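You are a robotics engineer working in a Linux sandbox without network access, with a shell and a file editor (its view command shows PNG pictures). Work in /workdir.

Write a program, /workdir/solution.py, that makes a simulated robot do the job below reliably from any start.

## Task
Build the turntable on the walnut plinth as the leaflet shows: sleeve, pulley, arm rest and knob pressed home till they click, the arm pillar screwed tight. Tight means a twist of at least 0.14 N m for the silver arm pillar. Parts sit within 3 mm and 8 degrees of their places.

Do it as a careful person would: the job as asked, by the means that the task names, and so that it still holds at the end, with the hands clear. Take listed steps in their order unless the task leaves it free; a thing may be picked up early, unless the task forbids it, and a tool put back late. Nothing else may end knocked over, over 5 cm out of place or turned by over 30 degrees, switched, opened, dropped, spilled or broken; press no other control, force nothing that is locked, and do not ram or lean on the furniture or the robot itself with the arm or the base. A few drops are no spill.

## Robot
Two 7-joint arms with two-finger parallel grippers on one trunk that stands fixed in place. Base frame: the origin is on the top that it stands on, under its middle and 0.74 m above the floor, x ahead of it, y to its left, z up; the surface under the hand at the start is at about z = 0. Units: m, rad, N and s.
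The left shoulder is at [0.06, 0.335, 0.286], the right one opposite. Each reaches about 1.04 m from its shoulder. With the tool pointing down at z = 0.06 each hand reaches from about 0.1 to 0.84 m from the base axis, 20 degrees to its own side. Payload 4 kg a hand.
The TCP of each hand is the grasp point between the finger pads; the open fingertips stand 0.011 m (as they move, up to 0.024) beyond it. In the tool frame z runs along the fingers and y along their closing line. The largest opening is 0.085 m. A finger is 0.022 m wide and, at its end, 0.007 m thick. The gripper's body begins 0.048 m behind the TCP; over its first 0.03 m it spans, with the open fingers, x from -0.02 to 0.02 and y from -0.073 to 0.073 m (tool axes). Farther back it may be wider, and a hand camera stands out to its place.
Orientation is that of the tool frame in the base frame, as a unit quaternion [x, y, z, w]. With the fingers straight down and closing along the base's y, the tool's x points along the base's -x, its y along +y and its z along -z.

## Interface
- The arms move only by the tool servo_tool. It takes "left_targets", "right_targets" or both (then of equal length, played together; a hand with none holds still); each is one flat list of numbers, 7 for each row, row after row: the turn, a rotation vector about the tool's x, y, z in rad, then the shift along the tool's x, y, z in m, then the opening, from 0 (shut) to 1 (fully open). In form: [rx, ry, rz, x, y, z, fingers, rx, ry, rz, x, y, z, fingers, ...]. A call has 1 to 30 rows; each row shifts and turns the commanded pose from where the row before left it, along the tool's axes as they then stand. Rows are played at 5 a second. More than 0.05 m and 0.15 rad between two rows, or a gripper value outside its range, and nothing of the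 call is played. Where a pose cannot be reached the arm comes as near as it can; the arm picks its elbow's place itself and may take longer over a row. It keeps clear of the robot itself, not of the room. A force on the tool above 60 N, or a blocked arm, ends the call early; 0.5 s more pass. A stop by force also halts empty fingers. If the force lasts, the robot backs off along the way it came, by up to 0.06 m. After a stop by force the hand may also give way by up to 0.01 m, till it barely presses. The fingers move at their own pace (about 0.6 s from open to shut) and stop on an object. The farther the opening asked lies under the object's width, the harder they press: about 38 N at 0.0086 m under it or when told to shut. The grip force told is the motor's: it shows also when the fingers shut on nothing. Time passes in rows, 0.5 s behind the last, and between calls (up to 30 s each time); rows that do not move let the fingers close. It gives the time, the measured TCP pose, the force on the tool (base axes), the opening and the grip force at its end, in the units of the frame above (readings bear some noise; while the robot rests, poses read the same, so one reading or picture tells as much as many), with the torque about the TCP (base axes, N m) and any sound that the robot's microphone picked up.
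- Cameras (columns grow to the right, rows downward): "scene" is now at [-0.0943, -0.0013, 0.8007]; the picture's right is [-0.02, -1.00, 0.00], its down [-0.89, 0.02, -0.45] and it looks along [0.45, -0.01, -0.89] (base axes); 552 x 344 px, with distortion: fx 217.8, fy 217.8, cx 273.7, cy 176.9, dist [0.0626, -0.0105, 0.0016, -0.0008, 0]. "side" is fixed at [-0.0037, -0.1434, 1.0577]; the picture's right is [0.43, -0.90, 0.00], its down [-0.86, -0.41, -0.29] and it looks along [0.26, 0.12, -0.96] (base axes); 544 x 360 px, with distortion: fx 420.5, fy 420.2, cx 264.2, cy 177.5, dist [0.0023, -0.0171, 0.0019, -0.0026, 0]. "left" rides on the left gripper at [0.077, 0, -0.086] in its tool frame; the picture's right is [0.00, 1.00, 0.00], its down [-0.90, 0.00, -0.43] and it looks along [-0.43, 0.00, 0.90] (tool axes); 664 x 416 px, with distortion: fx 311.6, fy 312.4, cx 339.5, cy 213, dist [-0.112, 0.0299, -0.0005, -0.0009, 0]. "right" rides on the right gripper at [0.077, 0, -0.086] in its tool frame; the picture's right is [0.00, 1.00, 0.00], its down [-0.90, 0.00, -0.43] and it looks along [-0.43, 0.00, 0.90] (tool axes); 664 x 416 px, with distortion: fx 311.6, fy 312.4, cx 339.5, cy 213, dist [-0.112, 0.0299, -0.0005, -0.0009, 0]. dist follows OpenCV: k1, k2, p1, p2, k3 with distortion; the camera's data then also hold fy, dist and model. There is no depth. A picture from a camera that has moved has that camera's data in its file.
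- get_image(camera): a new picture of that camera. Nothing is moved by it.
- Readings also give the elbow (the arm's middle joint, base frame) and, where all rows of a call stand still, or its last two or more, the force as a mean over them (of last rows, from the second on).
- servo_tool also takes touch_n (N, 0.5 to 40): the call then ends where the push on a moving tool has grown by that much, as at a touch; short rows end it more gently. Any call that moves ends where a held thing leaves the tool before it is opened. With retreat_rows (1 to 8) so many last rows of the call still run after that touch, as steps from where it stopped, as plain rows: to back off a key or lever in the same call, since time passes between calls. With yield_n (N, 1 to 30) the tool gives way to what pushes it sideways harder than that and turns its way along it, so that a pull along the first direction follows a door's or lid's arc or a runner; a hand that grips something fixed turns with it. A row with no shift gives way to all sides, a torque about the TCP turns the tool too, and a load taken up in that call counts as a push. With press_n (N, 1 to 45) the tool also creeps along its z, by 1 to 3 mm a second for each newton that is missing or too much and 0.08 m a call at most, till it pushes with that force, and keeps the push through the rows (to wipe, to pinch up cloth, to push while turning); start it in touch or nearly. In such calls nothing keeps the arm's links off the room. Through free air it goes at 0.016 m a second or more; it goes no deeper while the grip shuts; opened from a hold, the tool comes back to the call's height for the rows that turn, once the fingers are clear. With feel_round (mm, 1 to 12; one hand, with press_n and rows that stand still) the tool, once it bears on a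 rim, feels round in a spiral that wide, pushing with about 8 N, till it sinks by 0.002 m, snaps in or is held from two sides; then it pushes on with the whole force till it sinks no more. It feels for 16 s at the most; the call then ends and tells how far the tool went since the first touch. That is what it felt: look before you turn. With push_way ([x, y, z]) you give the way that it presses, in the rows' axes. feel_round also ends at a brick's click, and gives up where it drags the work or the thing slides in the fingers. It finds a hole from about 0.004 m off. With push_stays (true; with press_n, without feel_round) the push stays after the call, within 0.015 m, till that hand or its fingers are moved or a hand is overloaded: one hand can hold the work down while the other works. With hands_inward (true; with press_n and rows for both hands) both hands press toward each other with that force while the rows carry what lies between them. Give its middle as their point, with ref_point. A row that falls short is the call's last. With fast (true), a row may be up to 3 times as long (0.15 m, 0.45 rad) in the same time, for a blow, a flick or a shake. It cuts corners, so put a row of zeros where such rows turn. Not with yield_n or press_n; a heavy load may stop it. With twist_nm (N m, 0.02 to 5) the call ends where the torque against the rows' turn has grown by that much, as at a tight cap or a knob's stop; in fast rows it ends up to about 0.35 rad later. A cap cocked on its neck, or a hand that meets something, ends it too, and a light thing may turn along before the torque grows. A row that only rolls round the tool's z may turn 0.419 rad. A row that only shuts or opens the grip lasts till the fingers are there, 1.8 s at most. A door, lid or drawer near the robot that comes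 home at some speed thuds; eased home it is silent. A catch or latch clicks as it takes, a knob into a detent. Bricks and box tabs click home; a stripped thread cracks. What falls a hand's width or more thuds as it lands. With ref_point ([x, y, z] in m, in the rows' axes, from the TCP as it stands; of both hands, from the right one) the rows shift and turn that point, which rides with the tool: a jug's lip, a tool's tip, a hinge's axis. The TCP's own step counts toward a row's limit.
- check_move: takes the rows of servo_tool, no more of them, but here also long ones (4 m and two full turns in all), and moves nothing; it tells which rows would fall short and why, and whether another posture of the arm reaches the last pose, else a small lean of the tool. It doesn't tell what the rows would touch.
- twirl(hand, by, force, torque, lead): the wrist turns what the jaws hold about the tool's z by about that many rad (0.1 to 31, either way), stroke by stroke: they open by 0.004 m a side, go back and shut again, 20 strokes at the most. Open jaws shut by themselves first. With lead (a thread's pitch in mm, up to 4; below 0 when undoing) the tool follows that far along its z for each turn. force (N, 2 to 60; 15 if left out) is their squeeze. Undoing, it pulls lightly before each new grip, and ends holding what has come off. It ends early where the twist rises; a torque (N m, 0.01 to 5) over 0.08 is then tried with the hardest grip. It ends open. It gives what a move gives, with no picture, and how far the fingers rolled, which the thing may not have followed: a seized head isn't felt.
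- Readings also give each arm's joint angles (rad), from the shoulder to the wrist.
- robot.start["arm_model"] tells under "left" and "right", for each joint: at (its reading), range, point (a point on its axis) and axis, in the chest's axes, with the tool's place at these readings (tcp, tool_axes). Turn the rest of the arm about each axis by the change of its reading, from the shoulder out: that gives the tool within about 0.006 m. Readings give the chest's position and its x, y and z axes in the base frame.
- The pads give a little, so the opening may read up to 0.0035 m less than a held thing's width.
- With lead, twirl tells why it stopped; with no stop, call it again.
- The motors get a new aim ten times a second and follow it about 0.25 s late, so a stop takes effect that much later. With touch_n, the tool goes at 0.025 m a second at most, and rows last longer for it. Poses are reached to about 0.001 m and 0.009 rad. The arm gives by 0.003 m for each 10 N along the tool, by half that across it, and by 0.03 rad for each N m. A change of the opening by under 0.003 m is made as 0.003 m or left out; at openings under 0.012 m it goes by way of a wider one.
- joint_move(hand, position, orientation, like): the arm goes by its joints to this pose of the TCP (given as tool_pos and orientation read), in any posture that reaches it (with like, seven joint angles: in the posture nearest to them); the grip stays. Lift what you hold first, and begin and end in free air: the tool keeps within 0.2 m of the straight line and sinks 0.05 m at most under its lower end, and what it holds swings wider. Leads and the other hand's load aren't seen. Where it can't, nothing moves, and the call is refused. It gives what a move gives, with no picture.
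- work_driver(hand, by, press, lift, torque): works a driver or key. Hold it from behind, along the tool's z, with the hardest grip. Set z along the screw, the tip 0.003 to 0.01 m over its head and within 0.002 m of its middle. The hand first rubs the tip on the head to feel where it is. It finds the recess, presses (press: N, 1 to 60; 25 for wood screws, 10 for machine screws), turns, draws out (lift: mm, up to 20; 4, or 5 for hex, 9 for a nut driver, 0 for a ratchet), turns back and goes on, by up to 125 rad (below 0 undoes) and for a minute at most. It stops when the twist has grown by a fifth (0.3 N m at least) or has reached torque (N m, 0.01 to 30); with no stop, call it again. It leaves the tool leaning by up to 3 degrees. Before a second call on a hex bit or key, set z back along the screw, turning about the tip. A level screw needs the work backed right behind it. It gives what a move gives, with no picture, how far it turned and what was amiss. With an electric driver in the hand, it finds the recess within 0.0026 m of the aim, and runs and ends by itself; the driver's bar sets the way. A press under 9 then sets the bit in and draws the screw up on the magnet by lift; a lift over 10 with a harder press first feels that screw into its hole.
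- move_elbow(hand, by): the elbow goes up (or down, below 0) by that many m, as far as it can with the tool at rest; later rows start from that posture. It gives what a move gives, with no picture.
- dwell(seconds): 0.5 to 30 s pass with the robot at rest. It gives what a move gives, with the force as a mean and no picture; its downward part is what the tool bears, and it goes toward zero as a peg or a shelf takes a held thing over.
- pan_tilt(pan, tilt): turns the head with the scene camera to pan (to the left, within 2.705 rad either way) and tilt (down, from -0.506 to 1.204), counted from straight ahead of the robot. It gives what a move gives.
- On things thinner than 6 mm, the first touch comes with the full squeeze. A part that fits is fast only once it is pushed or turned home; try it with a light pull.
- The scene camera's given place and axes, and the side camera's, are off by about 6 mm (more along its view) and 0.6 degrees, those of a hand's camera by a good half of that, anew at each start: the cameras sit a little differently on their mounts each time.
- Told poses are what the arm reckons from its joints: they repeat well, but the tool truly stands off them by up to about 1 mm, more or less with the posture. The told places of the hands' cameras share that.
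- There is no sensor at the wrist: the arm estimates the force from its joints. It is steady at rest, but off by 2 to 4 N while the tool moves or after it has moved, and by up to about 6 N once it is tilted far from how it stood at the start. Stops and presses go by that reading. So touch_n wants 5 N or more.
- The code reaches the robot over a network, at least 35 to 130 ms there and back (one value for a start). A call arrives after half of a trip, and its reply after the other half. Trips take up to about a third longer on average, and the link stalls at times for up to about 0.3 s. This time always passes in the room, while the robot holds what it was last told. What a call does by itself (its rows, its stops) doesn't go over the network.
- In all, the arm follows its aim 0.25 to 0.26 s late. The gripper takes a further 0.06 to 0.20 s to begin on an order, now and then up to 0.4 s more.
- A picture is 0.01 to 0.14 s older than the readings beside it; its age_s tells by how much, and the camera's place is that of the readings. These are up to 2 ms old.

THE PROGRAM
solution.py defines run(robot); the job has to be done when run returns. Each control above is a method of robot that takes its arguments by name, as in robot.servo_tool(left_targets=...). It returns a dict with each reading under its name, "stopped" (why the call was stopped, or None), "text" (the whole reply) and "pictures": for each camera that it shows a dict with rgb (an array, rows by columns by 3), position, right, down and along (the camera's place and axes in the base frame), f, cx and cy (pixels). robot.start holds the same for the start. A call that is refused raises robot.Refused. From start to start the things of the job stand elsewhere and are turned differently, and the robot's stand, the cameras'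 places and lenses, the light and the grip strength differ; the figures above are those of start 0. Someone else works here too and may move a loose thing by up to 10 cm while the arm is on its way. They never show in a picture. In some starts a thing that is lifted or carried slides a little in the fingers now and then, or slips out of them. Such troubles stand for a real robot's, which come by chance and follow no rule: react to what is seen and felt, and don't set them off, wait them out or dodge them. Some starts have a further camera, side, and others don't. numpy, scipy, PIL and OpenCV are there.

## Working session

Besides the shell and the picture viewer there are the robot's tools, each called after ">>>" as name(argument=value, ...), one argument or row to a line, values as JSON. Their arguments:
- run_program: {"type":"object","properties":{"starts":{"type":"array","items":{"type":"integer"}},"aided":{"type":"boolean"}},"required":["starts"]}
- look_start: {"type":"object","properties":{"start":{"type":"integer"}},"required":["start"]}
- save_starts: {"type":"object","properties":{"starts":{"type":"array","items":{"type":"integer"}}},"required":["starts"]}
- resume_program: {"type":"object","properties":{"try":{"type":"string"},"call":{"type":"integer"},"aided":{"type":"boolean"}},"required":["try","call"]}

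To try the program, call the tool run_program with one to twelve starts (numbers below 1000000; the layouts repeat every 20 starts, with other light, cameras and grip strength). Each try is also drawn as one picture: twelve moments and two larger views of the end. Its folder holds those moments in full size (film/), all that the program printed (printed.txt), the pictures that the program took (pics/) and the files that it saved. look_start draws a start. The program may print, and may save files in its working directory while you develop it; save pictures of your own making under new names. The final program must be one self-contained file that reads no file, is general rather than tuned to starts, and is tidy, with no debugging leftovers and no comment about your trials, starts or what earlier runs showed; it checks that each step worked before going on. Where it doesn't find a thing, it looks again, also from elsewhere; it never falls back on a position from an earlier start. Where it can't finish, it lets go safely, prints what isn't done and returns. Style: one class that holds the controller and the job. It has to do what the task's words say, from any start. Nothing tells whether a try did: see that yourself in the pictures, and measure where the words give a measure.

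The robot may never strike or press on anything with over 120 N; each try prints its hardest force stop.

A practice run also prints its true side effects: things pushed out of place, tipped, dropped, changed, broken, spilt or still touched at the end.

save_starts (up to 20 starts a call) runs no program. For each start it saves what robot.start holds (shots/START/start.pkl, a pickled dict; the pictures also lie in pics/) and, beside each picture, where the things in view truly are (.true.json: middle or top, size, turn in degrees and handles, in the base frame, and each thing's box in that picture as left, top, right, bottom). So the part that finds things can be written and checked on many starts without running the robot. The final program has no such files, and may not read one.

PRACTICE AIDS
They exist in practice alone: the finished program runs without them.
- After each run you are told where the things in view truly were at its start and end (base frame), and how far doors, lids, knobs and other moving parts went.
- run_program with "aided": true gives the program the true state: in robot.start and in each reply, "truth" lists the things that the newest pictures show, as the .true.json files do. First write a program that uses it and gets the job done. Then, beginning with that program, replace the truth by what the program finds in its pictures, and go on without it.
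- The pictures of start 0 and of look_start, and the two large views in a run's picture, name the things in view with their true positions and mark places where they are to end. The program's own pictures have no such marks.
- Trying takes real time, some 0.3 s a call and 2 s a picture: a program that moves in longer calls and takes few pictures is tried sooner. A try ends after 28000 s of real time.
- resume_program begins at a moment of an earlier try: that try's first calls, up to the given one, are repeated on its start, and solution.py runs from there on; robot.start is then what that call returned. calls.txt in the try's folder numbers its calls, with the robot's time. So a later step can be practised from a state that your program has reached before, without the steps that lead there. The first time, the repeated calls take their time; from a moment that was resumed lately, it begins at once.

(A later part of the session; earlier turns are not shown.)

```bash
cd /workdir && cat src/i_job.py && cat dev/a1.py dev/xlib.py dev/base.py build.sh
```

```text
    # ------------------------------------------------------------ the job

    def get_bearings(self):
        """Find the plinth, the leaflet and the parts."""
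        self.calibrated.clear()
        self.find_plinth()
        views = []
        for hand in HANDS:
            views += self.ready(hand)
            if hand == HANDS[0]:
                self.place_leaflet(views)
            views += self.survey(hand, self.patch((-0.36, 0.36), (-0.54, 0.12) if hand == "right" else (-0.21, 0.42)), views)
            self.adjust(hand, [view for view in views if view.hand == hand], PLINTH, (3, 2, 2))
        self.place_shirt(views)
        for count in (6, 15):
            self.take_stock(views, count)
        self.search(STEPS)

    def carrier(self):
        return next((hand for hand in HANDS if self.load[hand]), None)

    def on_seat(self, name):
        """Whether a part sits on its pin or in its hole, home or not."""
        x, y, z = (inverse(self.seat(name)) @ self.where[name])[:3, 3] if name in self.where else np.ones(3)
        if name in self.where and PARTS[name].reversible:
            x, y, z = carry(inverse(self.seat(name)), self.middle(name)) - PARTS[name].middle
        return np.hypot(x, y) < 0.003 and -0.004 < z < STEPS[name].depth - 0.003 and abs(self.where[name][2, 2]) > 0.98

    def fetch(self, name):
        """Take a part so that it can be fitted, if need be after putting it down elsewhere or otherwise."""
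        straight = STEPS[name].fastening == "thread"
        for _ in range(5):
            starts, goal = self.takings(name, self.where[name]), self.grips(name, self.seat(name))
            direct = self.reach_for(name, self.carries(starts, goal, 3, straight))
            plan = direct or self.reach_for(name, self.detours(name, starts, goal, straight))
            if not plan and distance(self.clutter, self.middle(name)) < 0.04:
                self.dent_shirt(0.008)
                continue
            if not plan:
                break
            self.grip(name, plan)
            self.rise(plan.hand, 0.04)
            if direct:
                return plan
            self.put_down(plan.hand, self.drops(plan.hand, [plan.end]) or [plan.drop])
            self.locate(name)
        raise Setback(f"no hand can bring the {name} to its place")

    def bring(self, name):
        """Carry a part to the plinth and set it on its pin or in its hole."""
        hand, fastening = self.carrier(), STEPS[name].fastening
        if hand:
            drops = self.drops(hand, [self.seat(name)])
        else:
            plan = self.fetch(name)
            hand, drops = plan.hand, [plan.drop] + self.drops(plan.hand, [self.seat(name)])
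        self.load[hand].tries += 1
        home = self.line_up(hand, drops)
        self.sounds = ""
        self.insert(hand, home, 0.003 if name == "rest" else 0)
        if fastening == "thread":
            self.screw(hand)
        else:
            if fastening == "click" and name != "rest":
                self.press(hand, 18)
            self.let_go(hand)

    def fasten(self, name):
        """Press or screw home a part that sits on its place."""
        if STEPS[name].fastening == "thread" and not self.tight:
            grips = self.grips(name, self.where[name])
            plan = self.reach_for(name, self.carries([grips], grips, 3, True))
            if not plan:
                raise Setback(f"no hand gets at the {name}")
            self.grip(name, plan)
            self.screw(plan.hand)
        if name == "rest" and not self.clicked():
            self.square_rest()
        if STEPS[name].fastening == "click" and not self.clicked():
            self.press_home(name)

    def verify(self, name):
        """Make sure by sight that a part is where it belongs."""
        part, seat = PARTS[name], self.seat(name)
        pose = seat @ frame(turn(self.spin_at(name, seat, self.where[name]) * EZ))
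        self.where[name] = pose
        views = self.close_ups(self.middle(name), 1, 0.8 * part.radius + np.array([0.15, 0.19, 0.25]))
        screens = self.screens([name])
        drift = self.drift(views[0], placed(part.solids, pose))[0] if views else np.eye(4)
        spread = np.array([0.0005, 0.0005, 0.002, 0, 0, 0.05 * part.keyed])
        seen = self.refine(part, drift @ pose, views, spread, (5, 3, 2, 2), screens)[0]
        self.where[name] = inverse(drift) @ seen
        length, angle = apart(self.where[name], pose)
        if views and (length > 0.0025 or angle > 0.12 or not self.is_there(name, seen, views, screens)):
            self.inspect(name)
            if not self.on_seat(name) or abs(self.middle(name)[2] - carry(seat, part.middle)[2]) > 0.003:
                raise Setback(f"the {name} is not in its place")
            self.where[name] = seat @ frame(turn(self.spin_at(name, seat, self.where[name], name != "rest") * EZ))

    def recover(self):
        """After a setback, get the hands clear and the plinth measured; a part that will not go in is put down."""
        for hand in HANDS:
            self.aim[hand] = self.pose(hand)
            load = self.load[hand]
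            if load and not self.holding(hand):
                self.last_seen[load.name], self.load[hand] = self.held(hand), None
                self.jaws[hand] = self.opening(hand) if self.opening(hand) < load.width else load.width + 0.008
            if hand not in self.parked:
                self.rise(hand, 0.05 * (self.pose(hand)[2, 3] < 0.16))
        if self.calibrated:
            self.check_plinth()
        hand = self.carrier()
        if hand and (self.load[hand].tries > 1 or not self.drops(hand, [self.seat(self.load[hand].name)])):
            self.put_away(hand)

    def put_away(self, hand):
        name = self.load[hand].name
        self.put_down(hand, self.drops(hand, [self.last_seen[name], *self.stops(name, self.free_spots(name, 2))]))

    def fit(self, name):
        """One step of the leaflet."""
        if not self.carrier():
            self.locate(name)
        if not self.on_seat(name):
            self.bring(name)
        self.fasten(name)
        self.verify(name)
        self.fitted.append(name)

    def persist(self, task, *arguments):
        """Do a task, and after a setback take it up again, a few times."""
        self.sounds, self.clutter, trouble = "", self.shirt, None
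        for _ in range(8):
            try:
                if trouble:
                    self.recover()
                return task(*arguments)
            except Setback as setback:
                trouble = setback
                self.report(f"Setback: {trouble}.")
        raise trouble

    def report(self, text):
        print(text)

    def stand_clear(self):
        """Let go of what is held and fold both arms away."""
        for hand in sorted(HANDS, key=lambda h: h in self.parked):
            try:
                if self.load[hand] and self.holding(hand):
                    self.put_away(hand)
                self.park(hand)
            except Setback as trouble:
                self.report(str(trouble))

    def build(self):
        try:
            self.persist(self.get_bearings)
            for name in STEPS:
                self.persist(self.fit, name)
        except Setback as trouble:
            self.report(f"Not done: {', '.join(name for name in STEPS if name not in self.fitted)} ({trouble}).")
        else:
            self.report("The turntable is built.")
        if self.plinth is not None:
            self.stand_clear()
def main(b):
    if b.resumed: b.get_bearings=lambda:None; f=b.fit; b.fit=lambda n: n in b.fitted or f(n)
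    b.build()
def tilt(pose): return np.degrees(angle_between(pose[:3, 2], EZ))
def bmid(n,pose):
    e=PARTS[n].edges[:,:3]; return carry(pose,(e.min(0)+e.max(0))/2)
def D(p): return f"{p.hand[0]}{-p.merit:.1f}/{np.degrees(np.arccos(-p.pick[2,2].clip(-1,1))):.0f}>{np.degrees(np.arcsin(-p.drop[2,0])):.0f}"
def P(b,x): return (carry(inverse(b.plinth),x)*1e3).round(1)
def ERR(b,n,pose):
    if n not in b.truth: return ''
    t=b.truth[n]; return f"err{((bmid(n,pose)-t['centre'])*1e3).round(1)} tilt{tilt(pose):.0f}/{t['tilt']}"
def wrap(name,after=None,before=None):
    f=getattr(Dev,name)
    def g(b,*a,**k):
        if before: before(b,*a,**k)
        r=f(b,*a,**k)
        if after:
            try: after(b,r,*a,**k)
            except Exception: b.log('LOGERR',name,traceback.format_exc()[-300:])
        return r
    setattr(Dev,name,g)
def st(b,h,t):
    s=b.state; b.log(t,h[0],P(b,b.held(h)[:3,3] if b.load[h] else b.pose(h)[:3,3]),'F',s[h+'_contact_force'],'w',s[h+'_grip_width'],b.said()[:160])
def tag(t):
    def f(b,*a,**k): b.tag=t+' '+' '.join(x for x in a if isinstance(x,str) and x in PARTS)
    return f
wrap('report',lambda b,r,t:b.log('REPORT',t))
wrap('fit',lambda b,r,n:b.log('== DONE',n,b.true(n) if n in b.truth else ''),None)
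wrap('persist',None,lambda b,t,*a:a and a[0] not in b.fitted and (b.log('== STEP',a[0]),b.checkpoint(a[0])))
wrap('calibrate',None,lambda b,h:setattr(b,'tag','cal'))
wrap('survey',lambda b,r,h,*a,**k:b.log('survey',h,len(r)),lambda b,*a,**k:setattr(b,'tag','survey'))
wrap('inspect',lambda b,r,n:b.log('inspect',n,round(r,2),ERR(b,n,b.where[n]) if n in b.where else 'GONE'),tag('inspect'))
wrap('verify',lambda b,r,n:b.log('verify',n,P(b,b.where[n][:3,3]),ERR(b,n,b.where[n])),tag('verify'))
wrap('is_there',lambda b,r,n,p,V,S:(not r or b.tag.startswith(('grip','verify'))) and b.log('there',n,r,round(b.likeness(n,p,V,S),2),'' if r else ERR(b,n,p)))
wrap('reach_for',lambda b,r,n,pl:b.log('plan',n,len(pl),r and D(r),r and (carry(inverse(r.pick)@r.start,PARTS[n].middle)*1e3).round(1),r and round(b.jaws[r.hand]*1e3)))
wrap('grip',lambda b,r,n,p:st(b,p.hand,'gripped'),tag('grip'))
wrap('put_down',lambda b,r,h,d:st(b,h,'put'))
def _sl0(b,h,v,d): b.l0=b.load[h].pose
wrap('side_view',lambda b,r,h:b.log('side view',bool(r)))
wrap('study_load',lambda b,r,h,v,d:b.log('inhand',((b.load[h].pose-b.l0)[:3,3]*1e3).round(1),np.degrees(turn_vector(b.load[h].pose[:3,:3]@b.l0[:3,:3].T)).round(1),round(b.edge_match(PARTS[b.load[h].name],b.held(h),[v]).mean(),2),ERR(b,b.load[h].name,b.held(h))),_sl0)
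wrap('drift',lambda b,r,*a:b.log('drift',((r[0]@b.plinth-b.plinth)[:3,3]*1e3).round(1),round(r[1],2)))
wrap('line_up',None,tag('lineup'))
wrap('lower',lambda b,r,h,by,f:st(b,h,f'lower{by*1e3:.1f}/{f}'))
wrap('press',lambda b,r,h,m:b.log('pressed',m,'maxF',b.maxf,b.sounds),lambda b,*a:setattr(b,'maxf',0))
wrap('touch_top',lambda b,r,n:b.log('proud',n,round(r[1]*1e3,1)),tag('top'))
wrap('check_plinth',lambda b,r:b.log('plinth',(b.plinth-b.p0)[:3,3]*1e3,b.true('plinth') if 'plinth' in b.truth else ''),lambda b:(setattr(b,'p0',b.plinth),setattr(b,'tag','plinth')))
def _call(b,r,c,**a):
    b.maxf=max(getattr(b,'maxf',0),*[r.get(h+'_contact_force',[0,0,0])[2] for h in HANDS])
    if c=='twirl' or a.get('feel_round'): st(b,a.get('hand') or ('left' if 'left_targets' in a else 'right'),c)
    elif 'heard' in r['text'] or (r['stopped'] and 'as much as' not in r['stopped']): b.log('NOTE',c,b.said())
    for n in ('leaflet','plinth',*PARTS):
        if n in b.truth:
            c=np.array(b.truth[n]['centre']); o=b.__dict__.setdefault('tc',{}).get(n,c); b.tc[n]=c
            cur=next((s for s in STEPS if s not in b.fitted),None)
            if n!=cur and np.linalg.norm(c-o)>0.0015: b.log('MOVED',n,((c-o)*1e3).round(),b.truth[n]['tilt'])
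wrap('call',_call)
def _fs(b,r,n,c,V,k): b.log('finds',n,len(V),*[f"{f.credit:.2f}/{np.linalg.norm(bmid(n,f.pose)-b.truth[n]['centre'])*1e3 if n in b.truth else -1:.0f}" for f in r[:3]])
wrap('finds',_fs)
wrap('take_stock',lambda b,r,V,k:b.log('stock missing',b.missing()))
wrap('search',None,lambda b,*a:b.missing() and b.log('search',b.missing()))


import pickle, time, traceback
np.set_printoptions(precision=2, suppress=True, linewidth=200)
FULL = dict(pulley='brass motor pulley', sleeve='brass bearing sleeve', hub='cream drive hub', idler='rubber idler wheel', pillar='silver arm pillar', knob='teal speed knob', rest='black arm rest', counterweight='brass counterweight', adapter='yellow singles adapter', weight='black record weight', platter='spoked platter', tonearm='tonearm', plinth='walnut plinth', leaflet='turntable leaflet')
class Dev(TurntableBuilder):
    def __init__(self, robot):
        self.shots = []; self.truth = {}; self.n = 0; self.tag = ''; self.t0 = time.time()
        super().__init__(robot)
        self.note(robot.start)
    def note(self, reply):
        for t in reply.get('truth') or []:
            for k, n in FULL.items():
                if n == t['name']: self.truth[k] = t
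    def call(self, control, **a):
        r = super().call(control, **a); self.n += 1; self.note(r); self.reply = r
        return r
    def shortfall(self, hand, poses):
        r = super().shortfall(hand, poses); self.n += 1
        if r: self.log('short', r[:170])
        return r
    def look(self, hand):
        v = super().look(hand)
        self.shots.append(dict(hand=hand, tool=v.tool, opening=v.opening, lens=v.lens, rgb=self.reply['pictures'][hand]['rgb'], tag=self.tag, n=self.n, truth=dict(self.truth), q=self.joints(hand)))
        v.id = len(self.shots) - 1
        return v
    def log(self, *a):
        print(f"[{self.n} {self.state['time_s']:.0f}s v{len(self.shots)}]", *a, file=self.__dict__.setdefault('lf', None) or self.__dict__.__setitem__('lf', open('log.txt', 'w')) or self.lf, flush=True)
    KEEP = 'mount calibrated plinth board leaflet clutter shirt where fitted'.split()
    def save(self):
        pickle.dump(dict(shots=self.shots, truth=self.truth, start={k: v for k, v in self.state.items() if k not in ('pictures','truth')}, **{k: getattr(self, k) for k in self.KEEP}), open('dump.pkl', 'wb'))
    def checkpoint(self, label):
        d={k: v for k, v in self.__dict__.items() if k not in ('robot','shots','lf','reply','views','said')}
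        d['state']={k: v for k, v in self.state.items() if k!='pictures'}
        pickle.dump(d, open(f'cp_{label}.pkl', 'wb')); open('cps.txt','a').write(f'{label} {self.n}\n')
    def true(self, n):
        t=self.truth[n]; return f"{n} {carry(inverse(self.plinth),t['centre'])*1e3} z{np.array(t['foot_top_z'])*1e3} tilt{t['tilt']} yaw{t['yaw']}"
    def said(self):
        r=self.reply; h='right' if 'right_contact_force' in r else 'left'
        return ' | '.join(l for l in r['text'].splitlines() if not l.startswith(('left_','right_','left joints','right joints','stops so far','chest','head ','time_s','pictures','truth')))[:400].replace('the force on the tool changed by as much as was asked','touch').split('; the commanded')[0]
def run(robot):
    if 'CP' in globals():
        import base64, zlib
        b = Dev.__new__(Dev); b.__dict__.update(pickle.loads(zlib.decompress(base64.b64decode(CP)))); b.robot = robot; b.shots = []; b.views = []; b.t0 = time.time(); b.resumed = True
        b.state.update(robot.start)
    else: b = Dev(robot); b.resumed = False
    try: main(b)
    except Exception: b.log(traceback.format_exc()); print('CRASH', traceback.format_exc()[-500:])
    b.log('real', round(time.time() - b.t0)); b.save()
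_uw = Dev.unwind
def _unwind(self, hand):
    q = self.joints(hand); r = _uw(self, hand); self.log('unwind', r, q, self.joints(hand)); return r
Dev.unwind = _unwind
#!/bin/bash
# usage: build.sh [devfile]   (no arg = final)
cd /workdir
cat src/0_head.py src/[a-y]_*.py > /tmp/core.py
if [ -z "$1" ]; then cat /tmp/core.py src/z_run.py > solution.py; else cat /tmp/core.py dev/base.py dev/xlib.py dev/$1.py > solution.py; fi
cp /tmp/core.py core.py
python3 -m py_compile solution.py
```

```bash
cd /workdir && cat src/c_move.py
```

```text
class TurntableBuilder:
    """Drives both arms and does the job."""

    def __init__(self, robot):
        self.robot = robot
        self.state = dict(robot.start)
        self.arms = {hand: self.arm_facts(robot.start["arm_model"][hand]) for hand in HANDS}
        self.aim = {hand: self.pose(hand) for hand in HANDS}
        self.jaws = {hand: OPEN for hand in HANDS}
        self.load = {hand: None for hand in HANDS}
        self.lens = {hand: self.lens_of(robot.start["pictures"][hand]) for hand in HANDS}
        self.mount = {hand: CAMERA_MOUNT for hand in HANDS}
        self.calibrated, self.parked, self.given_up = set(), set(), set()
        self.plinth = self.board = self.leaflet = None
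        self.shirt = self.clutter = []
        self.where, self.last_seen = {}, {}
        self.fitted = []
        self.sounds, self.tight, self.surveys = "", False, 0

    # ------------------------------------------------------------ readings and plain moves

    def call(self, control, **arguments):
        reply = getattr(self.robot, control)(**arguments)
        self.state.update(reply)
        self.sounds += " ".join(line for line in reply["text"].splitlines() if line.startswith("heard"))
        return reply

    def pose(self, hand):
        return frame(Rotation.from_quat(self.state[hand + "_orientation"]).as_matrix(),
                     self.state[hand + "_tool_pos"])

    def joints(self, hand):
        return np.array(self.state[hand + "_joint angles"])

    def opening(self, hand):
        return float(self.state[hand + "_grip_width"])

    def rows(self, hand, poses, step=np.inf, spin=np.inf):
        """The servo's rows that lead from the present aim through the poses."""
        rows, last = [], self.aim[hand]
        for pose in poses:
            length, angle = apart(last, pose)
            count = int(max(1, np.ceil(length / step), np.ceil(angle / spin)))
            stops = [between(last, pose, k / count) for k in range(count + 1)]
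            for one, two in zip(stops, stops[1:]):
                move = inverse(one) @ two
                rows.append([*turn_vector(move[:3, :3]), *move[:3, 3], self.jaws[hand] / OPEN])
            last = pose
        return np.array(rows)

    def glide(self, hand, poses, step=0.045, spin=0.14, **options):
        """Move through the poses; tells why the move was cut short, if it was."""
        rows = self.rows(hand, poses, step, spin)
        for chunk in np.array_split(rows, int(np.ceil(len(rows) / 30))):
            reply = self.call("servo_tool", **{hand + "_targets": chunk.ravel().tolist()}, **options)
            if reply["stopped"]:
                self.aim[hand] = self.pose(hand)
                if "left the tool" in reply["stopped"] and self.load[hand]:
                    raise Setback(f"the {self.load[hand].name} slipped out of the fingers")
                return reply["stopped"]
        self.aim[hand] = poses[-1] if self.arrived(hand, poses[-1]) and "press_n" not in options else self.pose(hand)
        return None

    def go(self, hand, poses, **options):
        """Move through free air, and make sure of having arrived."""
        stopped = self.glide(hand, poses, **options)
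        if stopped or not self.arrived(hand, poses[-1]):
            raise Setback(f"the {hand} hand did not get there ({stopped or 'out of reach'})")

    def arrived(self, hand, pose):
        length, angle = apart(self.pose(hand), pose)
        return length < 0.006 and angle < 0.05

    def steady(self, hand, pose):
        """Go to a pose near by, and take out what the servo leaves of the way."""
        self.go(hand, [pose])
        for _ in range(2):
            here = self.pose(hand)
            miss = np.r_[pose[:3, 3] - here[:3, 3], turn_vector(pose[:3, :3] @ here[:3, :3].T)]
            if np.linalg.norm(miss * (1, 1, 0.5, 0.04, 0.04, 0.04)) > 0.0005:
                self.go(hand, [nudged(self.aim[hand], 0.8 * miss)])

    def shift(self, hand, by, **options):
        """Move the aim by so much, whether or not the tool follows; tells why the move was cut short."""
        return self.glide(hand, [shifted(self.aim[hand], by)], **options)

    def lower(self, hand, by, force):
        """Move straight down that far, or till the push has grown by the force; tells whether it touched."""
        if self.shift(hand, -by * EZ, step=0.003, touch_n=force):
            return True
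        borne = self.pose(hand)[2, 3] - self.aim[hand][2, 3]
        if borne > 0.0015:
            self.shift(hand, borne * EZ)
        return borne > 0.0015

    def set_jaws(self, hand, opening):
        self.jaws[hand] = float(np.clip(opening, 0, OPEN))
        self.glide(hand, [self.aim[hand]] * 2)

    # ------------------------------------------------------------ kinematics

    def arm_facts(self, told):
        arm = SimpleNamespace(at=np.array(told["at"]), limit=np.array(told["range"]),
                              point=np.array(told["point"]) + self.state["chest position"], axis=unit(told["axis"]),
                              tool=frame(Rotation.from_matrix(np.array(told["tool_axes"]).T).as_matrix(),
                                         np.array(told["tcp"]) + self.state["chest position"]))
        points, axes, tool = (a[0] for a in self.forward(arm, np.zeros((1, 7))))
        arm.sign = np.sign(axes[:, 1] + axes[:, 2])
        arm.shoulder = np.r_[points[0, :2], points[1, 2]]
        arm.upper, arm.fore = points[3, 2] - points[1, 2], points[5, 2] - points[3, 2]
        arm.offset, arm.hand = points[6, 1] - points[0, 1], tool[2, 3] - points[5, 2]
        arm.upright = tool[:3, :3]
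        return arm

    @staticmethod
    def forward(arm, postures):
        """The joints' places and axes and the tool's pose for an array of postures."""
        moved = np.tile(np.eye(4), (len(postures), 1, 1))
        points, axes = [], []
        for j in range(7):
            points.append(moved[:, :3, :3] @ arm.point[j] + moved[:, :3, 3])
            axes.append(moved[:, :3, :3] @ arm.axis[j])
            step = np.tile(np.eye(4), (len(postures), 1, 1))
            step[:, :3, :3] = Rotation.from_rotvec((postures[:, j, None] - arm.at[j]) * arm.axis[j]).as_matrix()
            step[:, :3, 3] = arm.point[j] - step[:, :3, :3] @ arm.point[j]
            moved = moved @ step
        return np.stack(points, 1), np.stack(axes, 1), moved @ arm.tool

    def postures(self, hand, poses):
        """Elbow-up joint angles for the poses, and how far they keep from the joints' ends."""
        arm = self.arms[hand]
        wrist = poses[:, :3, 3] - arm.hand * poses[:, :3, 2] - arm.shoulder
        radius = np.sqrt(np.maximum(wrist[:, 0] ** 2 + wrist[:, 1] ** 2 - arm.offset ** 2, 1e-6))
        azimuth = np.arctan2(wrist[:, 1], wrist[:, 0]) - np.arctan2(arm.offset, radius)
        span = radius ** 2 + wrist[:, 2] ** 2
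        elbow = np.arccos(np.clip((span - arm.upper ** 2 - arm.fore ** 2) / (2 * arm.upper * arm.fore), -1, 1))
        shoulder = (np.arctan2(radius, wrist[:, 2])
                    - np.arctan2(arm.fore * np.sin(elbow), arm.upper + arm.fore * np.cos(elbow)))
        forearm = Rotation.from_euler("ZY", np.c_[azimuth, shoulder + elbow]).as_matrix()
        rest = forearm.transpose(0, 2, 1) @ poses[:, :3, :3] @ arm.upright.T
        angles = arm.sign * np.c_[azimuth, shoulder, 0 * azimuth, elbow, np.arctan2(rest[:, 1, 2], rest[:, 0, 2]),
                                  np.arccos(np.clip(rest[:, 2, 2], -1, 1)), np.arctan2(rest[:, 2, 1], -rest[:, 2, 0])]
        room = np.minimum(angles - arm.limit[:, 0], arm.limit[:, 1] - angles)
        # Keep off the stretched elbow, the straight wrist and the wrist's turn, which wanders with the elbow.
        room = np.c_[room[:, :4], room[:, 4] - 0.8, room[:, 5], 0.4 * room[:, 6], elbow - 0.3, abs(angles[:, 5]) - 0.1]
        return angles, room.min(1)

    def arm_spheres(self, hand, postures):
        """Spheres along the upper arm and the forearm, with their radii."""
        points = self.forward(self.arms[hand], postures)[0]
        links = [(1, 3, k) for k in (0.25, 0.5, 0.75, 1)] + [(3, 5, k) for k in (0.2, 0.4, 0.6, 0.8)]
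        return (np.stack([points[:, a] + k * (points[:, b] - points[:, a]) for a, b, k in links], 1),
                np.array([0.055, 0.05, 0.055, 0.07, 0.055, 0.05, 0.05, 0.055]))

    def column(self, hand):
        x, y = self.arms[hand].shoulder[:2] / MM
        return [cylinder(98, 0, 220, x, y), cylinder(130, 220, 340, x, y)]

    def arm_solids(self, hand):
        """The arm as it now stands, for the other arm to keep clear of."""
        points = self.forward(self.arms[hand], self.joints(hand)[None])[0][0] / MM
        tool = self.pose(hand)
        return ([rod(120, points[1], points[3]), rod(115, points[3], points[5]),
                 rod(130, points[3] - 60 * EZ, points[3] + 60 * EZ)]
                + placed([cylinder(100, -360, -130), block((-55, 100), (-76, 76), (-175, 25))], tool))

    @staticmethod
    def other(hand):
        return HANDS[hand == HANDS[0]]

    # ------------------------------------------------------------ keeping clear

    def obstacles(self, without=()):
        """The solids on and round the table, less the named parts."""
        solids = [block((-2000, 2000), (-2000, 2000), (-100, 0))] + self.clutter
        solids += placed(PLINTH.solids + [block((-100, 100), (-140, 140), (0, 25))], self.plinth)
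        solids += placed(BOARD.solids + SURROUNDINGS, self.board)
        solids += placed(LEAFLET.solids + LEAFLET_STAND, self.leaflet)
        for name, pose in self.where.items():
            if name not in without:
                solids += placed(PARTS[name].solids, pose)
        return solids

    def room_for(self, hand, poses, spheres, solids, other_arm=True):
        """For each pose: the gap of the hand's spheres to the robot or of the arm to anything, and the joints' room."""
        angles, room = self.postures(hand, poses)
        links, radii = self.arm_spheres(hand, angles)
        robot = MAST + self.column(self.other(hand)) + (self.arm_solids(self.other(hand)) if other_arm else [])
        gap = np.minimum(clearance(robot + self.column(hand), carry_all(poses, spheres[:, :3]), spheres[:, 3], 0.04).min(1),
                         clearance(robot + solids, links, radii, 0.04).min(1))
        return gap, room

    def moving_spheres(self, hand):
        spheres = hand_spheres(self.opening(hand) if self.load[hand] else self.jaws[hand])
        if self.load[hand]:
            held = body_spheres(PARTS[self.load[hand].name])
            spheres = np.vstack([spheres, np.c_[carry(self.load[hand].pose, held[:, :3]), held[:, 3]]])
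        return spheres

    def sweep(self, hand, start, end, lead=0):
        """Poses along the even turn of all joints from one pose to the other; the shoulder's turn may lead or lag."""
        arm = self.arms[hand]
        ends = self.postures(hand, np.array([start, end]))[0]
        if apart(start, self.aim[hand])[1] < 0.1:
            ends[0, 6] += 2 * np.pi * np.round((self.joints(hand)[6] - ends[0, 6]) / (2 * np.pi))

        def along(shares):
            ahead = np.outer(lead * shares * (1 - shares), (1, -1, -1, -1, -1, -1, 0))
            return self.forward(arm, ends[0] + (shares[:, None] + ahead) * (ends[1] - ends[0]))[2]

        fine = along(np.linspace(0, 1, 60))
        effort = np.cumsum([0] + [max(length / 0.04, angle / 0.13) for length, angle in map(apart, fine, fine[1:])])
        count = int(np.ceil(effort[-1] + 1e-6))
        shares = np.r_[0, np.interp(np.linspace(0, effort[-1], count + 1)[1:-1], effort, np.linspace(0, 1, 60)), 1]
        poses = along(shares)
        first, last = inverse(poses[0]) @ start, inverse(poses[-1]) @ end
        return [pose @ between(first, last, share) for pose, share in zip(poses, shares)]

    def drawn_in(self, hand, pose, farthest, share=1.0):
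        """The pose brought toward the arm's base, till its wrist is no farther from the shoulder than that."""
        wrist = pose[:3, 3] - self.arms[hand].hand * pose[:3, 2] - self.arms[hand].shoulder
        allowed = np.sqrt(max(farthest ** 2 - wrist[2] ** 2, 0.27 ** 2))
        return shifted(pose, -share * unit(wrist * (1, 1, 0)) * max(0, np.hypot(*wrist[:2]) - allowed))

    def ways(self, hand, start, goal):
        """Ways from one pose to another: up, across and down, the plainest first; the last keep near the arm's base."""
        level = [(h, h, 0, 0) for h in (0, 0.09, 0.125, 0.16, 0.2, 0.26, 0.33) if h > 0.1 or apart(start, goal)[0] < 0.1]
        sloping = [(*ends, 0, 0) for h in (0.2, 0.3) for ends in ((0.1, h), (h, 0.1), (0, h), (h, 0))]
        curved = [(h, h, *curve) for h in (0.16, 0.22, 0.33) for curve in ((1, 0), (-1, 0), (0, 1))]
        for *heights, lead, draw_in in level + sloping + curved:
            path = self.sweep(hand, *(self.drawn_in(hand, shifted(pose, EZ * (height - pose[2, 3])), 0.72)
                                      if height > pose[2, 3] else pose for pose, height in zip((start, goal), heights)), lead)
            yield [self.drawn_in(hand, pose, 0, draw_in * min(1, 3 * min(k, len(path) - 1 - k) / len(path)))
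                   for k, pose in enumerate(path)]

    def route(self, hand, start, goal):
        """The first way to the goal that is well clear of everything, else the clearest one that will do, or None."""
        spheres, solids = self.moving_spheres(hand), self.obstacles()
        best, least = None, -0.011
        for path in self.ways(hand, start, goal):
            poses = np.array([start, goal] + path + [between(start, path[0], 0.5), between(goal, path[-1], 0.5)])
            gap = self.room_for(hand, poses, spheres, solids)[0]
            gaps = clearance(solids, carry_all(poses, spheres[:, :3]), spheres[:, 3]).min(1)
            spare = min(2 * (gaps[2:-2].min() - min(0.02, gaps[:2].max() - 0.002)),
                        4 * (gaps[-2:].min() - min(0.005, gaps[:2].min()) + 0.002),
                        gap[2:].min() - min(0.02, gap[:2].min() - 0.002))
            if spare > least:
                best, least = path, spare
            if spare > 0:
                break
        return best and [pose for pose in best if min(sum(apart(pose, start)), sum(apart(pose, goal))) > 1e-4] + [goal]

    def folded(self, hand, outward):
        """A pose near the arm's own base, turned that far to its own side."""
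        azimuth = outward * (1 if hand == "left" else -1)
        return frame(tool_turn(azimuth + np.pi), self.arms[hand].shoulder * (1, 1, 0) + 0.27 * heading(azimuth) + 0.22 * EZ)

    def way_to(self, hand, goal):
        """A clear way from here to the goal, if need be by way of a folded pose, or None."""
        path = self.route(hand, self.aim[hand], goal)
        for stop in (self.folded(hand, outward) for outward in (0, -0.6, 0.6)):
            first = not path and self.route(hand, self.aim[hand], stop)
            second = first and self.route(hand, stop, goal)
            if second:
                path = first + second
        return path

    def shortfall(self, hand, poses):
        """What the robot has against this way, or None; a slight miss at its very start does not count."""
        kept = sorted(set(np.linspace(0, len(poses) - 1, min(len(poses), 24)).astype(int)) | {max(0, len(poses) - 2)})
        try:
            reply = self.robot.check_move(**{hand + "_targets": self.rows(hand, [poses[k] for k in kept]).ravel().tolist()})
        except self.robot.Refused:
            return None
        slight = re.search(r"fall short: row [12](, [23])? \(row \d: joint \d at its end .*short by 0\.00", reply["text"])
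        return reply["text"] if "would fall short" in reply["text"] and not (slight and len(kept) > 5) else None

    def unwind(self, hand):
        """Turn the shoulder back if the servo has let it wander; tells whether it did."""
        here = self.aim[hand]
        high = shifted(here, EZ * max(0, 0.24 - here[2, 3]))
        (like,), (room,) = self.postures(hand, high[None])
        if np.abs(self.joints(hand) - like)[:3].max() < 0.5 or room < 0:
            return False
        self.glide(hand, [high])
        try:
            self.call("joint_move", hand=hand, position=high[:3, 3].tolist(), like=like.tolist(),
                      orientation=Rotation.from_matrix(high[:3, :3]).as_quat().tolist())
        except self.robot.Refused:
            return False
        self.aim[hand] = high if apart(self.pose(hand), high)[0] < 0.003 else self.pose(hand)
        return True

    def travel(self, hand, goal, onward=()):
        """Go to the goal if it, and the poses after it, can be reached; tells whether the hand went."""
        self.aim[hand] = self.pose(hand)
        if np.abs(self.joints(hand)[[0, 2]]).max() > 2.3:
            self.unwind(hand)
        for _ in range(3):
            path = self.way_to(hand, goal)
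            if path is None:
                break
            if self.shortfall(hand, path + list(onward)):
                if self.unwind(hand):
                    continue
                break
            self.parked.discard(hand)
            stopped = self.glide(hand, path)
            if stopped:
                raise Setback(f"the {hand} hand was held up ({stopped})")
            if self.arrived(hand, goal):
                return True
            self.unwind(hand)
        return False

    def park(self, hand):
        """Fold the arm away to its own side, as far as there is room."""
        if hand in self.parked:
            return
        poses, spheres = np.array([self.folded(hand, outward) for outward in np.linspace(0.2, 1.7, 11)]), self.moving_spheres(hand)
        gaps = clearance(self.obstacles(), carry_all(poses, spheres[:, :3]), spheres[:, 3]).min(1)
        for goal in poses[:max(1, np.argmax(np.r_[gaps, 0] < 0.02))][::-3]:
            if self.travel(hand, goal):
                self.parked.add(hand)
                return
```

```bash
cd /workdir && cat src/d_see.py
```

```text
    # ------------------------------------------------------------ looking

    @staticmethod
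    def lens_of(picture):
        return SimpleNamespace(fx=picture["f"], fy=picture.get("fy", picture["f"]), cx=picture["cx"], cy=picture["cy"],
                               dist=np.array(picture.get("dist", np.zeros(5))), size=picture["rgb"].shape[1::-1])

    def look(self, hand):
        picture = self.call("get_image", camera=hand)["pictures"][hand]
        image = cv2.GaussianBlur(picture["rgb"].astype(np.float32), (0, 0), 0.7)
        field = edge_field(image)
        return SimpleNamespace(hand=hand, tool=self.pose(hand), opening=self.opening(hand), lens=self.lens[hand],
                               image=image, field=field, materials=materials(image, field))

    def camera(self, view):
        return view.tool @ self.mount[view.hand]

    def seen_edges(self, view, camera, thing, pose, screens=()):
        """The edges of a thing that show in a view, in the thing's frame."""
        eye = carry(inverse(pose), camera[:3, 3])
        edges = outline(thing, eye)
        local = carry(inverse(camera) @ pose, edges[:, :3])
        edges = edges[(local[:, 2] > 0.04) & in_picture(view.lens, project(view.lens, local))]
        edges = edges[~hidden(thing.solids, edges[:, :3], eye)]
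        screens = placed(finger_solids(view.opening), view.tool) + list(screens)
        return edges[~hidden(screens, carry(pose, edges[:, :3]), camera[:3, 3])]

    def fit_edges(self, arrange, count, reaches, screens=()):
        """Fit `count` unknowns, each in units of its uncertainty, to the edges in the pictures.

        arrange(x) lists (view, camera pose, thing, thing's pose); the result is x and the share of edges found."""
        x, found = np.zeros(count), 0.0
        for reach in reaches:
            probes = [arrange(x + 0.01 * step) for step in np.eye(count)]
            slopes, offsets, contrasts = [], [], []
            for k, (view, camera, thing, pose) in enumerate(arrange(x)):
                edges = self.seen_edges(view, camera, thing, pose, screens)
                if len(edges) < 5:
                    continue
                pixels, normals = edge_pixels(view.lens, inverse(camera) @ pose, edges)
                moved = [project(view.lens, carry(inverse(p[k][1]) @ p[k][3], edges[:, :3])) for p in probes]
                slopes.append(((np.array(moved) - pixels) * normals).sum(-1).T / 0.01)
                offset, contrast = find_edges(view.image, pixels, normals, reach)
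                offsets.append(offset)
                contrasts.append(contrast)
            if not slopes:
                return x, 0.0
            slope, offset, contrast = np.vstack(slopes), np.concatenate(offsets), np.concatenate(contrasts)
            step = np.zeros(count)
            for tolerance in (1.0, 0.4, 0.25, 0.25, 0.25):
                miss = offset - slope @ step
                weight = contrast ** 2 / (contrast ** 2 + 64) / (1 + (miss / (tolerance * reach)) ** 2)
                step = np.linalg.solve(slope.T @ (slope * weight[:, None]) + np.eye(count),
                                       slope.T @ (weight * offset) - x)
            x = x + step
            found = float(np.mean((np.abs(offset - slope @ step) < 0.8) & (contrast > 4)))
        return x, found

    def refine(self, thing, pose, views, spread, reaches, screens=()):
        """Fit a thing's pose; spread gives the uncertainty of its six freedoms (or a matrix of them)."""
        spread = np.diag(spread) if np.ndim(spread) == 1 else spread
        spread = spread[:, np.abs(spread).sum(0) > 0]
        x, found = self.fit_edges(lambda x: [(v, self.camera(v), thing, nudged(pose, spread @ x)) for v in views],
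                                  spread.shape[1], reaches, screens)
        return nudged(pose, spread @ x), found

    def vantages(self, hand, target, distances, leans=(-0.3, 0, 0.25), pitches=(-0.25, 0)):
        """Clear poses from which the hand's camera has the target in sight, with the effort to get there."""
        poses = []
        for azimuth, lean, far, pitch in product(np.arange(24) * np.pi / 12, leans, distances, pitches):
            camera = frame(tool_turn(azimuth, lean)) @ self.mount[hand]
            eye = target - far * camera[:3, :3] @ (0, np.sin(pitch), np.cos(pitch))
            poses.append(frame(tool_turn(azimuth, lean), eye - camera[:3, 3]))
        poses, effort = self.reachable(hand, np.array(poses))
        screens = self.tall_things(hand)
        around = target + 0.02 * np.array([EX, -EX, EY, -EY]) + 0.012 * EZ
        around = around[distance(screens, around) > 0.003]
        around = around[~hidden(screens, around, target + 0.004 * EZ)] if distance(screens, target) > 0 else around
        clear = np.array([not hidden(screens, around, (pose @ self.mount[hand])[:3, 3]).any() for pose in poses], bool)
        return poses[clear], effort[clear]

    def tall_things(self, hand):
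        return (MAST + self.column(hand) + self.column(self.other(hand)) + self.arm_solids(self.other(hand))
                + placed(LEAFLET.solids, self.leaflet) + self.clutter)

    def reachable(self, hand, poses):
        spheres, solids = self.moving_spheres(hand), self.obstacles()
        gap, room = self.room_for(hand, poses, spheres, solids)
        poses = poses[(gap > 0.025) & (room > 0.1)]
        if len(poses):
            poses = poses[clearance(solids, carry_all(poses, spheres[:, :3]), spheres[:, 3]).min(1) > 0.02]
        return poses, self.effort(hand, poses)

    def effort(self, hand, poses):
        """The largest turn of a joint on the way to each pose."""
        if not len(poses):
            return np.zeros(0)
        angles = self.postures(hand, np.concatenate([self.aim[hand][None], poses]))[0]
        angles[0, 6] = self.joints(hand)[6]
        return np.abs((angles[1:] - angles[0]) * (1.5, 1.5, 1, 1.5, 1, 1, 1)).max(1)

    def look_from(self, hand, poses, costs):
        """A picture from the cheapest of the poses that the arm gets to, or None."""
        for k in np.argsort(costs)[:6]:
            if self.travel(hand, poses[k]):
                return self.look(hand)
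        return None

    # ------------------------------------------------------------ the plinth and the cameras

    def glimpse_plinth(self, picture):
        """The plinth's rough pose and how well it stands out: the red-brown oblong in a picture from afar."""
        cell = 0.004
        grid = np.stack(np.meshgrid(np.arange(-0.1, 0.9, cell), np.arange(-0.9, 0.9, cell), PLINTH_TOP * MM,
                                    indexing="ij"), -1)[:, :, 0]
        camera = frame(np.c_[picture["right"], picture["down"], picture["along"]], picture["position"])
        lens = self.lens_of(picture)
        pixels = project(lens, carry(inverse(camera), grid))
        rgb = sample(picture["rgb"].astype(np.float32), pixels) + 8
        red = np.log(rgb[..., 0] / rgb[..., 1])
        red = np.clip(red - np.median(red), 0.1, 0.5) * in_picture(lens, pixels, 0)
        along, across = np.abs(np.mgrid[-50:51, -50:51] * cell)
        best = (-np.inf, None)
        for yaw in np.radians(np.arange(-40, 41, 2)):
            spin = cv2.getRotationMatrix2D((50, 50), np.degrees(yaw), 1)
            inside, border = (cv2.warpAffine(((along < 0.105 + m) & (across < 0.145 + m)).astype(np.float32), spin,
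                                             (101, 101)) for m in (0, 0.02))
            border -= inside
            score = cv2.filter2D(red.astype(np.float32), -1, inside / inside.sum() - border / border.sum())
            at = np.unravel_index(score.argmax(), score.shape)
            if score[at] > best[0]:
                best = (score[at], frame(turn(yaw * EZ), grid[at] * (1, 1, 0)))
        return best

    def find_plinth(self):
        score, pose = self.glimpse_plinth(self.robot.start["pictures"]["scene"])
        for pan in (0, -0.6, 0.6):
            if score > 0.12:
                break
            self.call("pan_tilt", pan=pan, tilt=1.0)
            score, pose = self.glimpse_plinth(self.call("get_image", camera="scene")["pictures"]["scene"])
        if score <= 0.12:
            raise Setback("the plinth is not to be seen")
        self.plinth = self.board = pose
        self.leaflet = pose @ frame(None, (0.14, 0, 0))

    def adjust(self, hand, views, thing, reaches):
        """Fit the camera's mount, and for the first camera the plinth's pose; tells the share of edges found."""
        views = [v for v in views if len(self.seen_edges(v, self.camera(v), thing, self.plinth)) > 60]
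        first = not self.calibrated - {hand}
        mount, plinth = self.mount[hand], self.plinth
        spread = np.r_[[0.003] * 3, [0.007] * 3, np.array([0.01, 0.01, 0, 0, 0, 0.03]) * (1 if first else 0.05),
                       [0.0003] * 3 * len(views)]

        def arrange(x):
            step = x * spread
            return [(view, shifted(view.tool, slack) @ mount @ nudged(np.eye(4), step[:6]), thing,
                     nudged(plinth, step[6:12])) for view, slack in zip(views, step[12:].reshape(-1, 3))]

        x, found = self.fit_edges(arrange, len(spread), reaches)
        self.mount[hand] = mount @ nudged(np.eye(4), (x * spread)[:6])
        if first:
            self.plinth = self.board = nudged(plinth, (x * spread)[6:12])
        return found

    def calibrate(self, hand):
        """Find how the hand's camera sits on its mount, from views of the plinth from several sides."""
        toward = unit((self.arms[hand].shoulder - self.plinth[:3, 3]) * (1, 1, 0))
        views = []
        for far, lean, aside in ((0.3, -0.2, 0), (0.22, 0, 0.06), (0.3, 0, 0), (0.22, -0.3, -0.06)):
            target = carry(self.plinth, (-0.01, aside, PLINTH_TOP * MM)) + 0.04 * toward
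            poses, effort = self.vantages(hand, target, (far, far + 0.05), (lean, lean - 0.15, lean + 0.15), (-0.15,))
            likeness = sum(np.exp(3 * (poses[:, :3, 0] @ v.tool[:3, 0] - 1)) for v in views)
            view = self.look_from(hand, poses, 0.15 * effort + likeness)
            views += [view] if view else []
        if not self.calibrated:
            self.place_plinth(views)
        self.adjust(hand, views, DECK, (12, 12, 12, 8, 8, 8, 5, 4))
        if len(views) < 2 or self.adjust(hand, views, PLINTH, (3, 2, 2, 2)) < 0.45:
            self.mount[hand] = CAMERA_MOUNT
            raise Setback(f"the {hand} camera does not make out the plinth")
        self.calibrated.add(hand)
        return views

    def best_outline(self, views, shade, poses, inside, outside):
        """The pose at which the pictures' shade falls off most from the inside points to the outside ones."""
        score = np.zeros(len(poses))
        for view in views:
            within, without = (project(view.lens, carry_all(inverse(self.camera(view)) @ poses, points))
                               for points in (inside, outside))
            image = shade(view.image + 10)
            contrast = np.clip(sample(image, within) - sample(image, without), -0.3, 0.3)
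            score += (contrast * in_picture(view.lens, within)).sum(1)
        return poses[score.argmax()]

    def place_plinth(self, views):
        """Place the plinth by its red-brown top."""
        corners = np.array([(1, 1), (1, -1), (-1, -1), (-1, 1), (1, 1)])
        inside, outside = (np.vstack([stroke((*a, PLINTH_TOP), (*b, PLINTH_TOP), 2 * size.max() / 12)[:, :3]
                                      for a, b in zip(corners * size, corners[1:] * size)])
                           for size in (np.array([99, 139]), np.array([111, 151])))
        shifts = np.arange(-0.033, 0.034, 0.003)
        poses = np.array([self.plinth @ frame(turn(yaw * EZ), (x, y, 0))
                          for x, y, yaw in product(shifts, shifts, np.radians(np.arange(-6, 6.1, 1)))])
        self.plinth = self.best_outline(views, lambda rgb: np.log(rgb[..., 0] / rgb[..., 1]), poses, inside, outside)

    def place_leaflet(self, views):
        """Place the leaflet by its white border."""
        rim = np.vstack([stroke((-2, -210, 4), (-2, 210, 4), 14)] + [stroke((-2, y, 5), (-2, y, 200), 14) for y in (-210, 210)])
        inward = 0.003 * np.where(rim[:, 2:3] > 0.005, -np.sign(rim[:, 1:2]) * EY, EZ)
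        inside, outside = ((rim[:, :3] + side * inward) @ turn(LEAFLET_LEAN * EY).T for side in (1, -1))
        poses = np.array([self.board @ frame(turn(yaw * EZ), (x, y, 0)) for x, y, yaw in product(
            np.arange(0.125, 0.215, 0.003), np.arange(-0.06, 0.061, 0.003), np.radians(np.arange(-8, 8.1, 0.8)))])
        self.leaflet = self.best_outline(views, lambda rgb: np.log(rgb.min(-1)), poses, inside, outside)

    def place_shirt(self, views):
        """Place the shirt by its yellow outline."""
        hem = np.vstack([stroke((*a, 8), (*b, 8), 15)[:, :3] for a, b in zip(SHIRT_HEM, SHIRT_HEM[1:] + SHIRT_HEM)])
        poses = np.array([self.board @ frame(None, (x, y, 0))
                          for x, y in product(np.arange(-0.1, 0.18, 0.005), np.arange(-0.65, -0.45, 0.005))])
        self.shirt = placed(SHIRT, self.best_outline(views, lambda rgb: 0.5 * np.log(rgb[..., 1] / rgb[..., 2]), poses,
                                                     hem * (0.9, 0.9, 2), hem * (1.1, 1.1, 0)))
        self.clutter = self.shirt

    def dent_shirt(self, by):
        """Reckon with the shirt giving way by so much more to fingers that reach for a part beside it."""
        self.clutter = [SimpleNamespace(round=s.round, pose=shifted(s.pose, -by * EZ), half=np.maximum(s.half - (by, by, 0), MM))
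                        for s in self.clutter]

    # ------------------------------------------------------------ looking over the table

    def patch(self, xs, ys, spacing=0.03):
        """Points on the table, by their extents about the board."""
        return carry(self.board, [(x, y, 0.01) for x in np.arange(xs[0], xs[1] + 1e-6, spacing)
                                  for y in np.arange(ys[0], ys[1] + 1e-6, spacing)])

    def in_sight(self, hand, tool, points):
        """Which of the points a picture from this pose shows well."""
        camera, lens = tool @ self.mount[hand], self.lens[hand]
        local = carry(inverse(camera), points)
        ray = camera[:3, 3] - points
        good = (in_picture(lens, project(lens, local), 25) & (local[:, 2] > 0)
                & (np.linalg.norm(ray, axis=1) < 0.45) & (unit(ray)[:, 2] > 0.68))
        screens = self.tall_things(hand) + placed(DECK.solids, self.plinth) + placed(finger_solids(OPEN), tool)
        good[good] = ~hidden(screens, points[good], camera[:3, 3], 0.004)
        return good

    def survey(self, hand, points, views=(), most=9):
        """Pictures that, with those at hand, show each of the points twice."""
        self.set_jaws(hand, OPEN)
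        self.surveys += 1
        spots = {tuple(np.round(p[:2] / 0.09) * 0.09) for p in points}
        poses = np.array([frame(tool_turn(azimuth, lean), (x, y, height)) for (x, y), azimuth, (lean, height) in
                          product(spots, np.arange(8) * np.pi / 4 + 0.3 * self.surveys, ((-0.3, 0.21), (0, 0.24)))])
        poses, _ = self.reachable(hand, poses)
        if not len(poses):
            return []
        shows = np.array([self.in_sight(hand, pose, points) for pose in poses])
        wanted = np.full(len(points), 2.0) - sum(self.in_sight(v.hand, v.tool, points) for v in views)
        chosen = []
        while len(chosen) < most:
            gain = shows @ np.maximum(wanted, 0) ** 2
            for pose in chosen:
                gain[np.linalg.norm((poses @ self.mount[hand] - pose @ self.mount[hand])[:, :3, 3], axis=1) < 0.08] = 0
            if gain.max() < 6:
                break
            chosen.append(poses[gain.argmax()])
            wanted = wanted - shows[gain.argmax()]
        taken = []
        while chosen:
            pose = chosen.pop(int(self.effort(hand, np.array(chosen)).argmin()))
            if self.travel(hand, pose):
                taken.append(self.look(hand))
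        return taken
```

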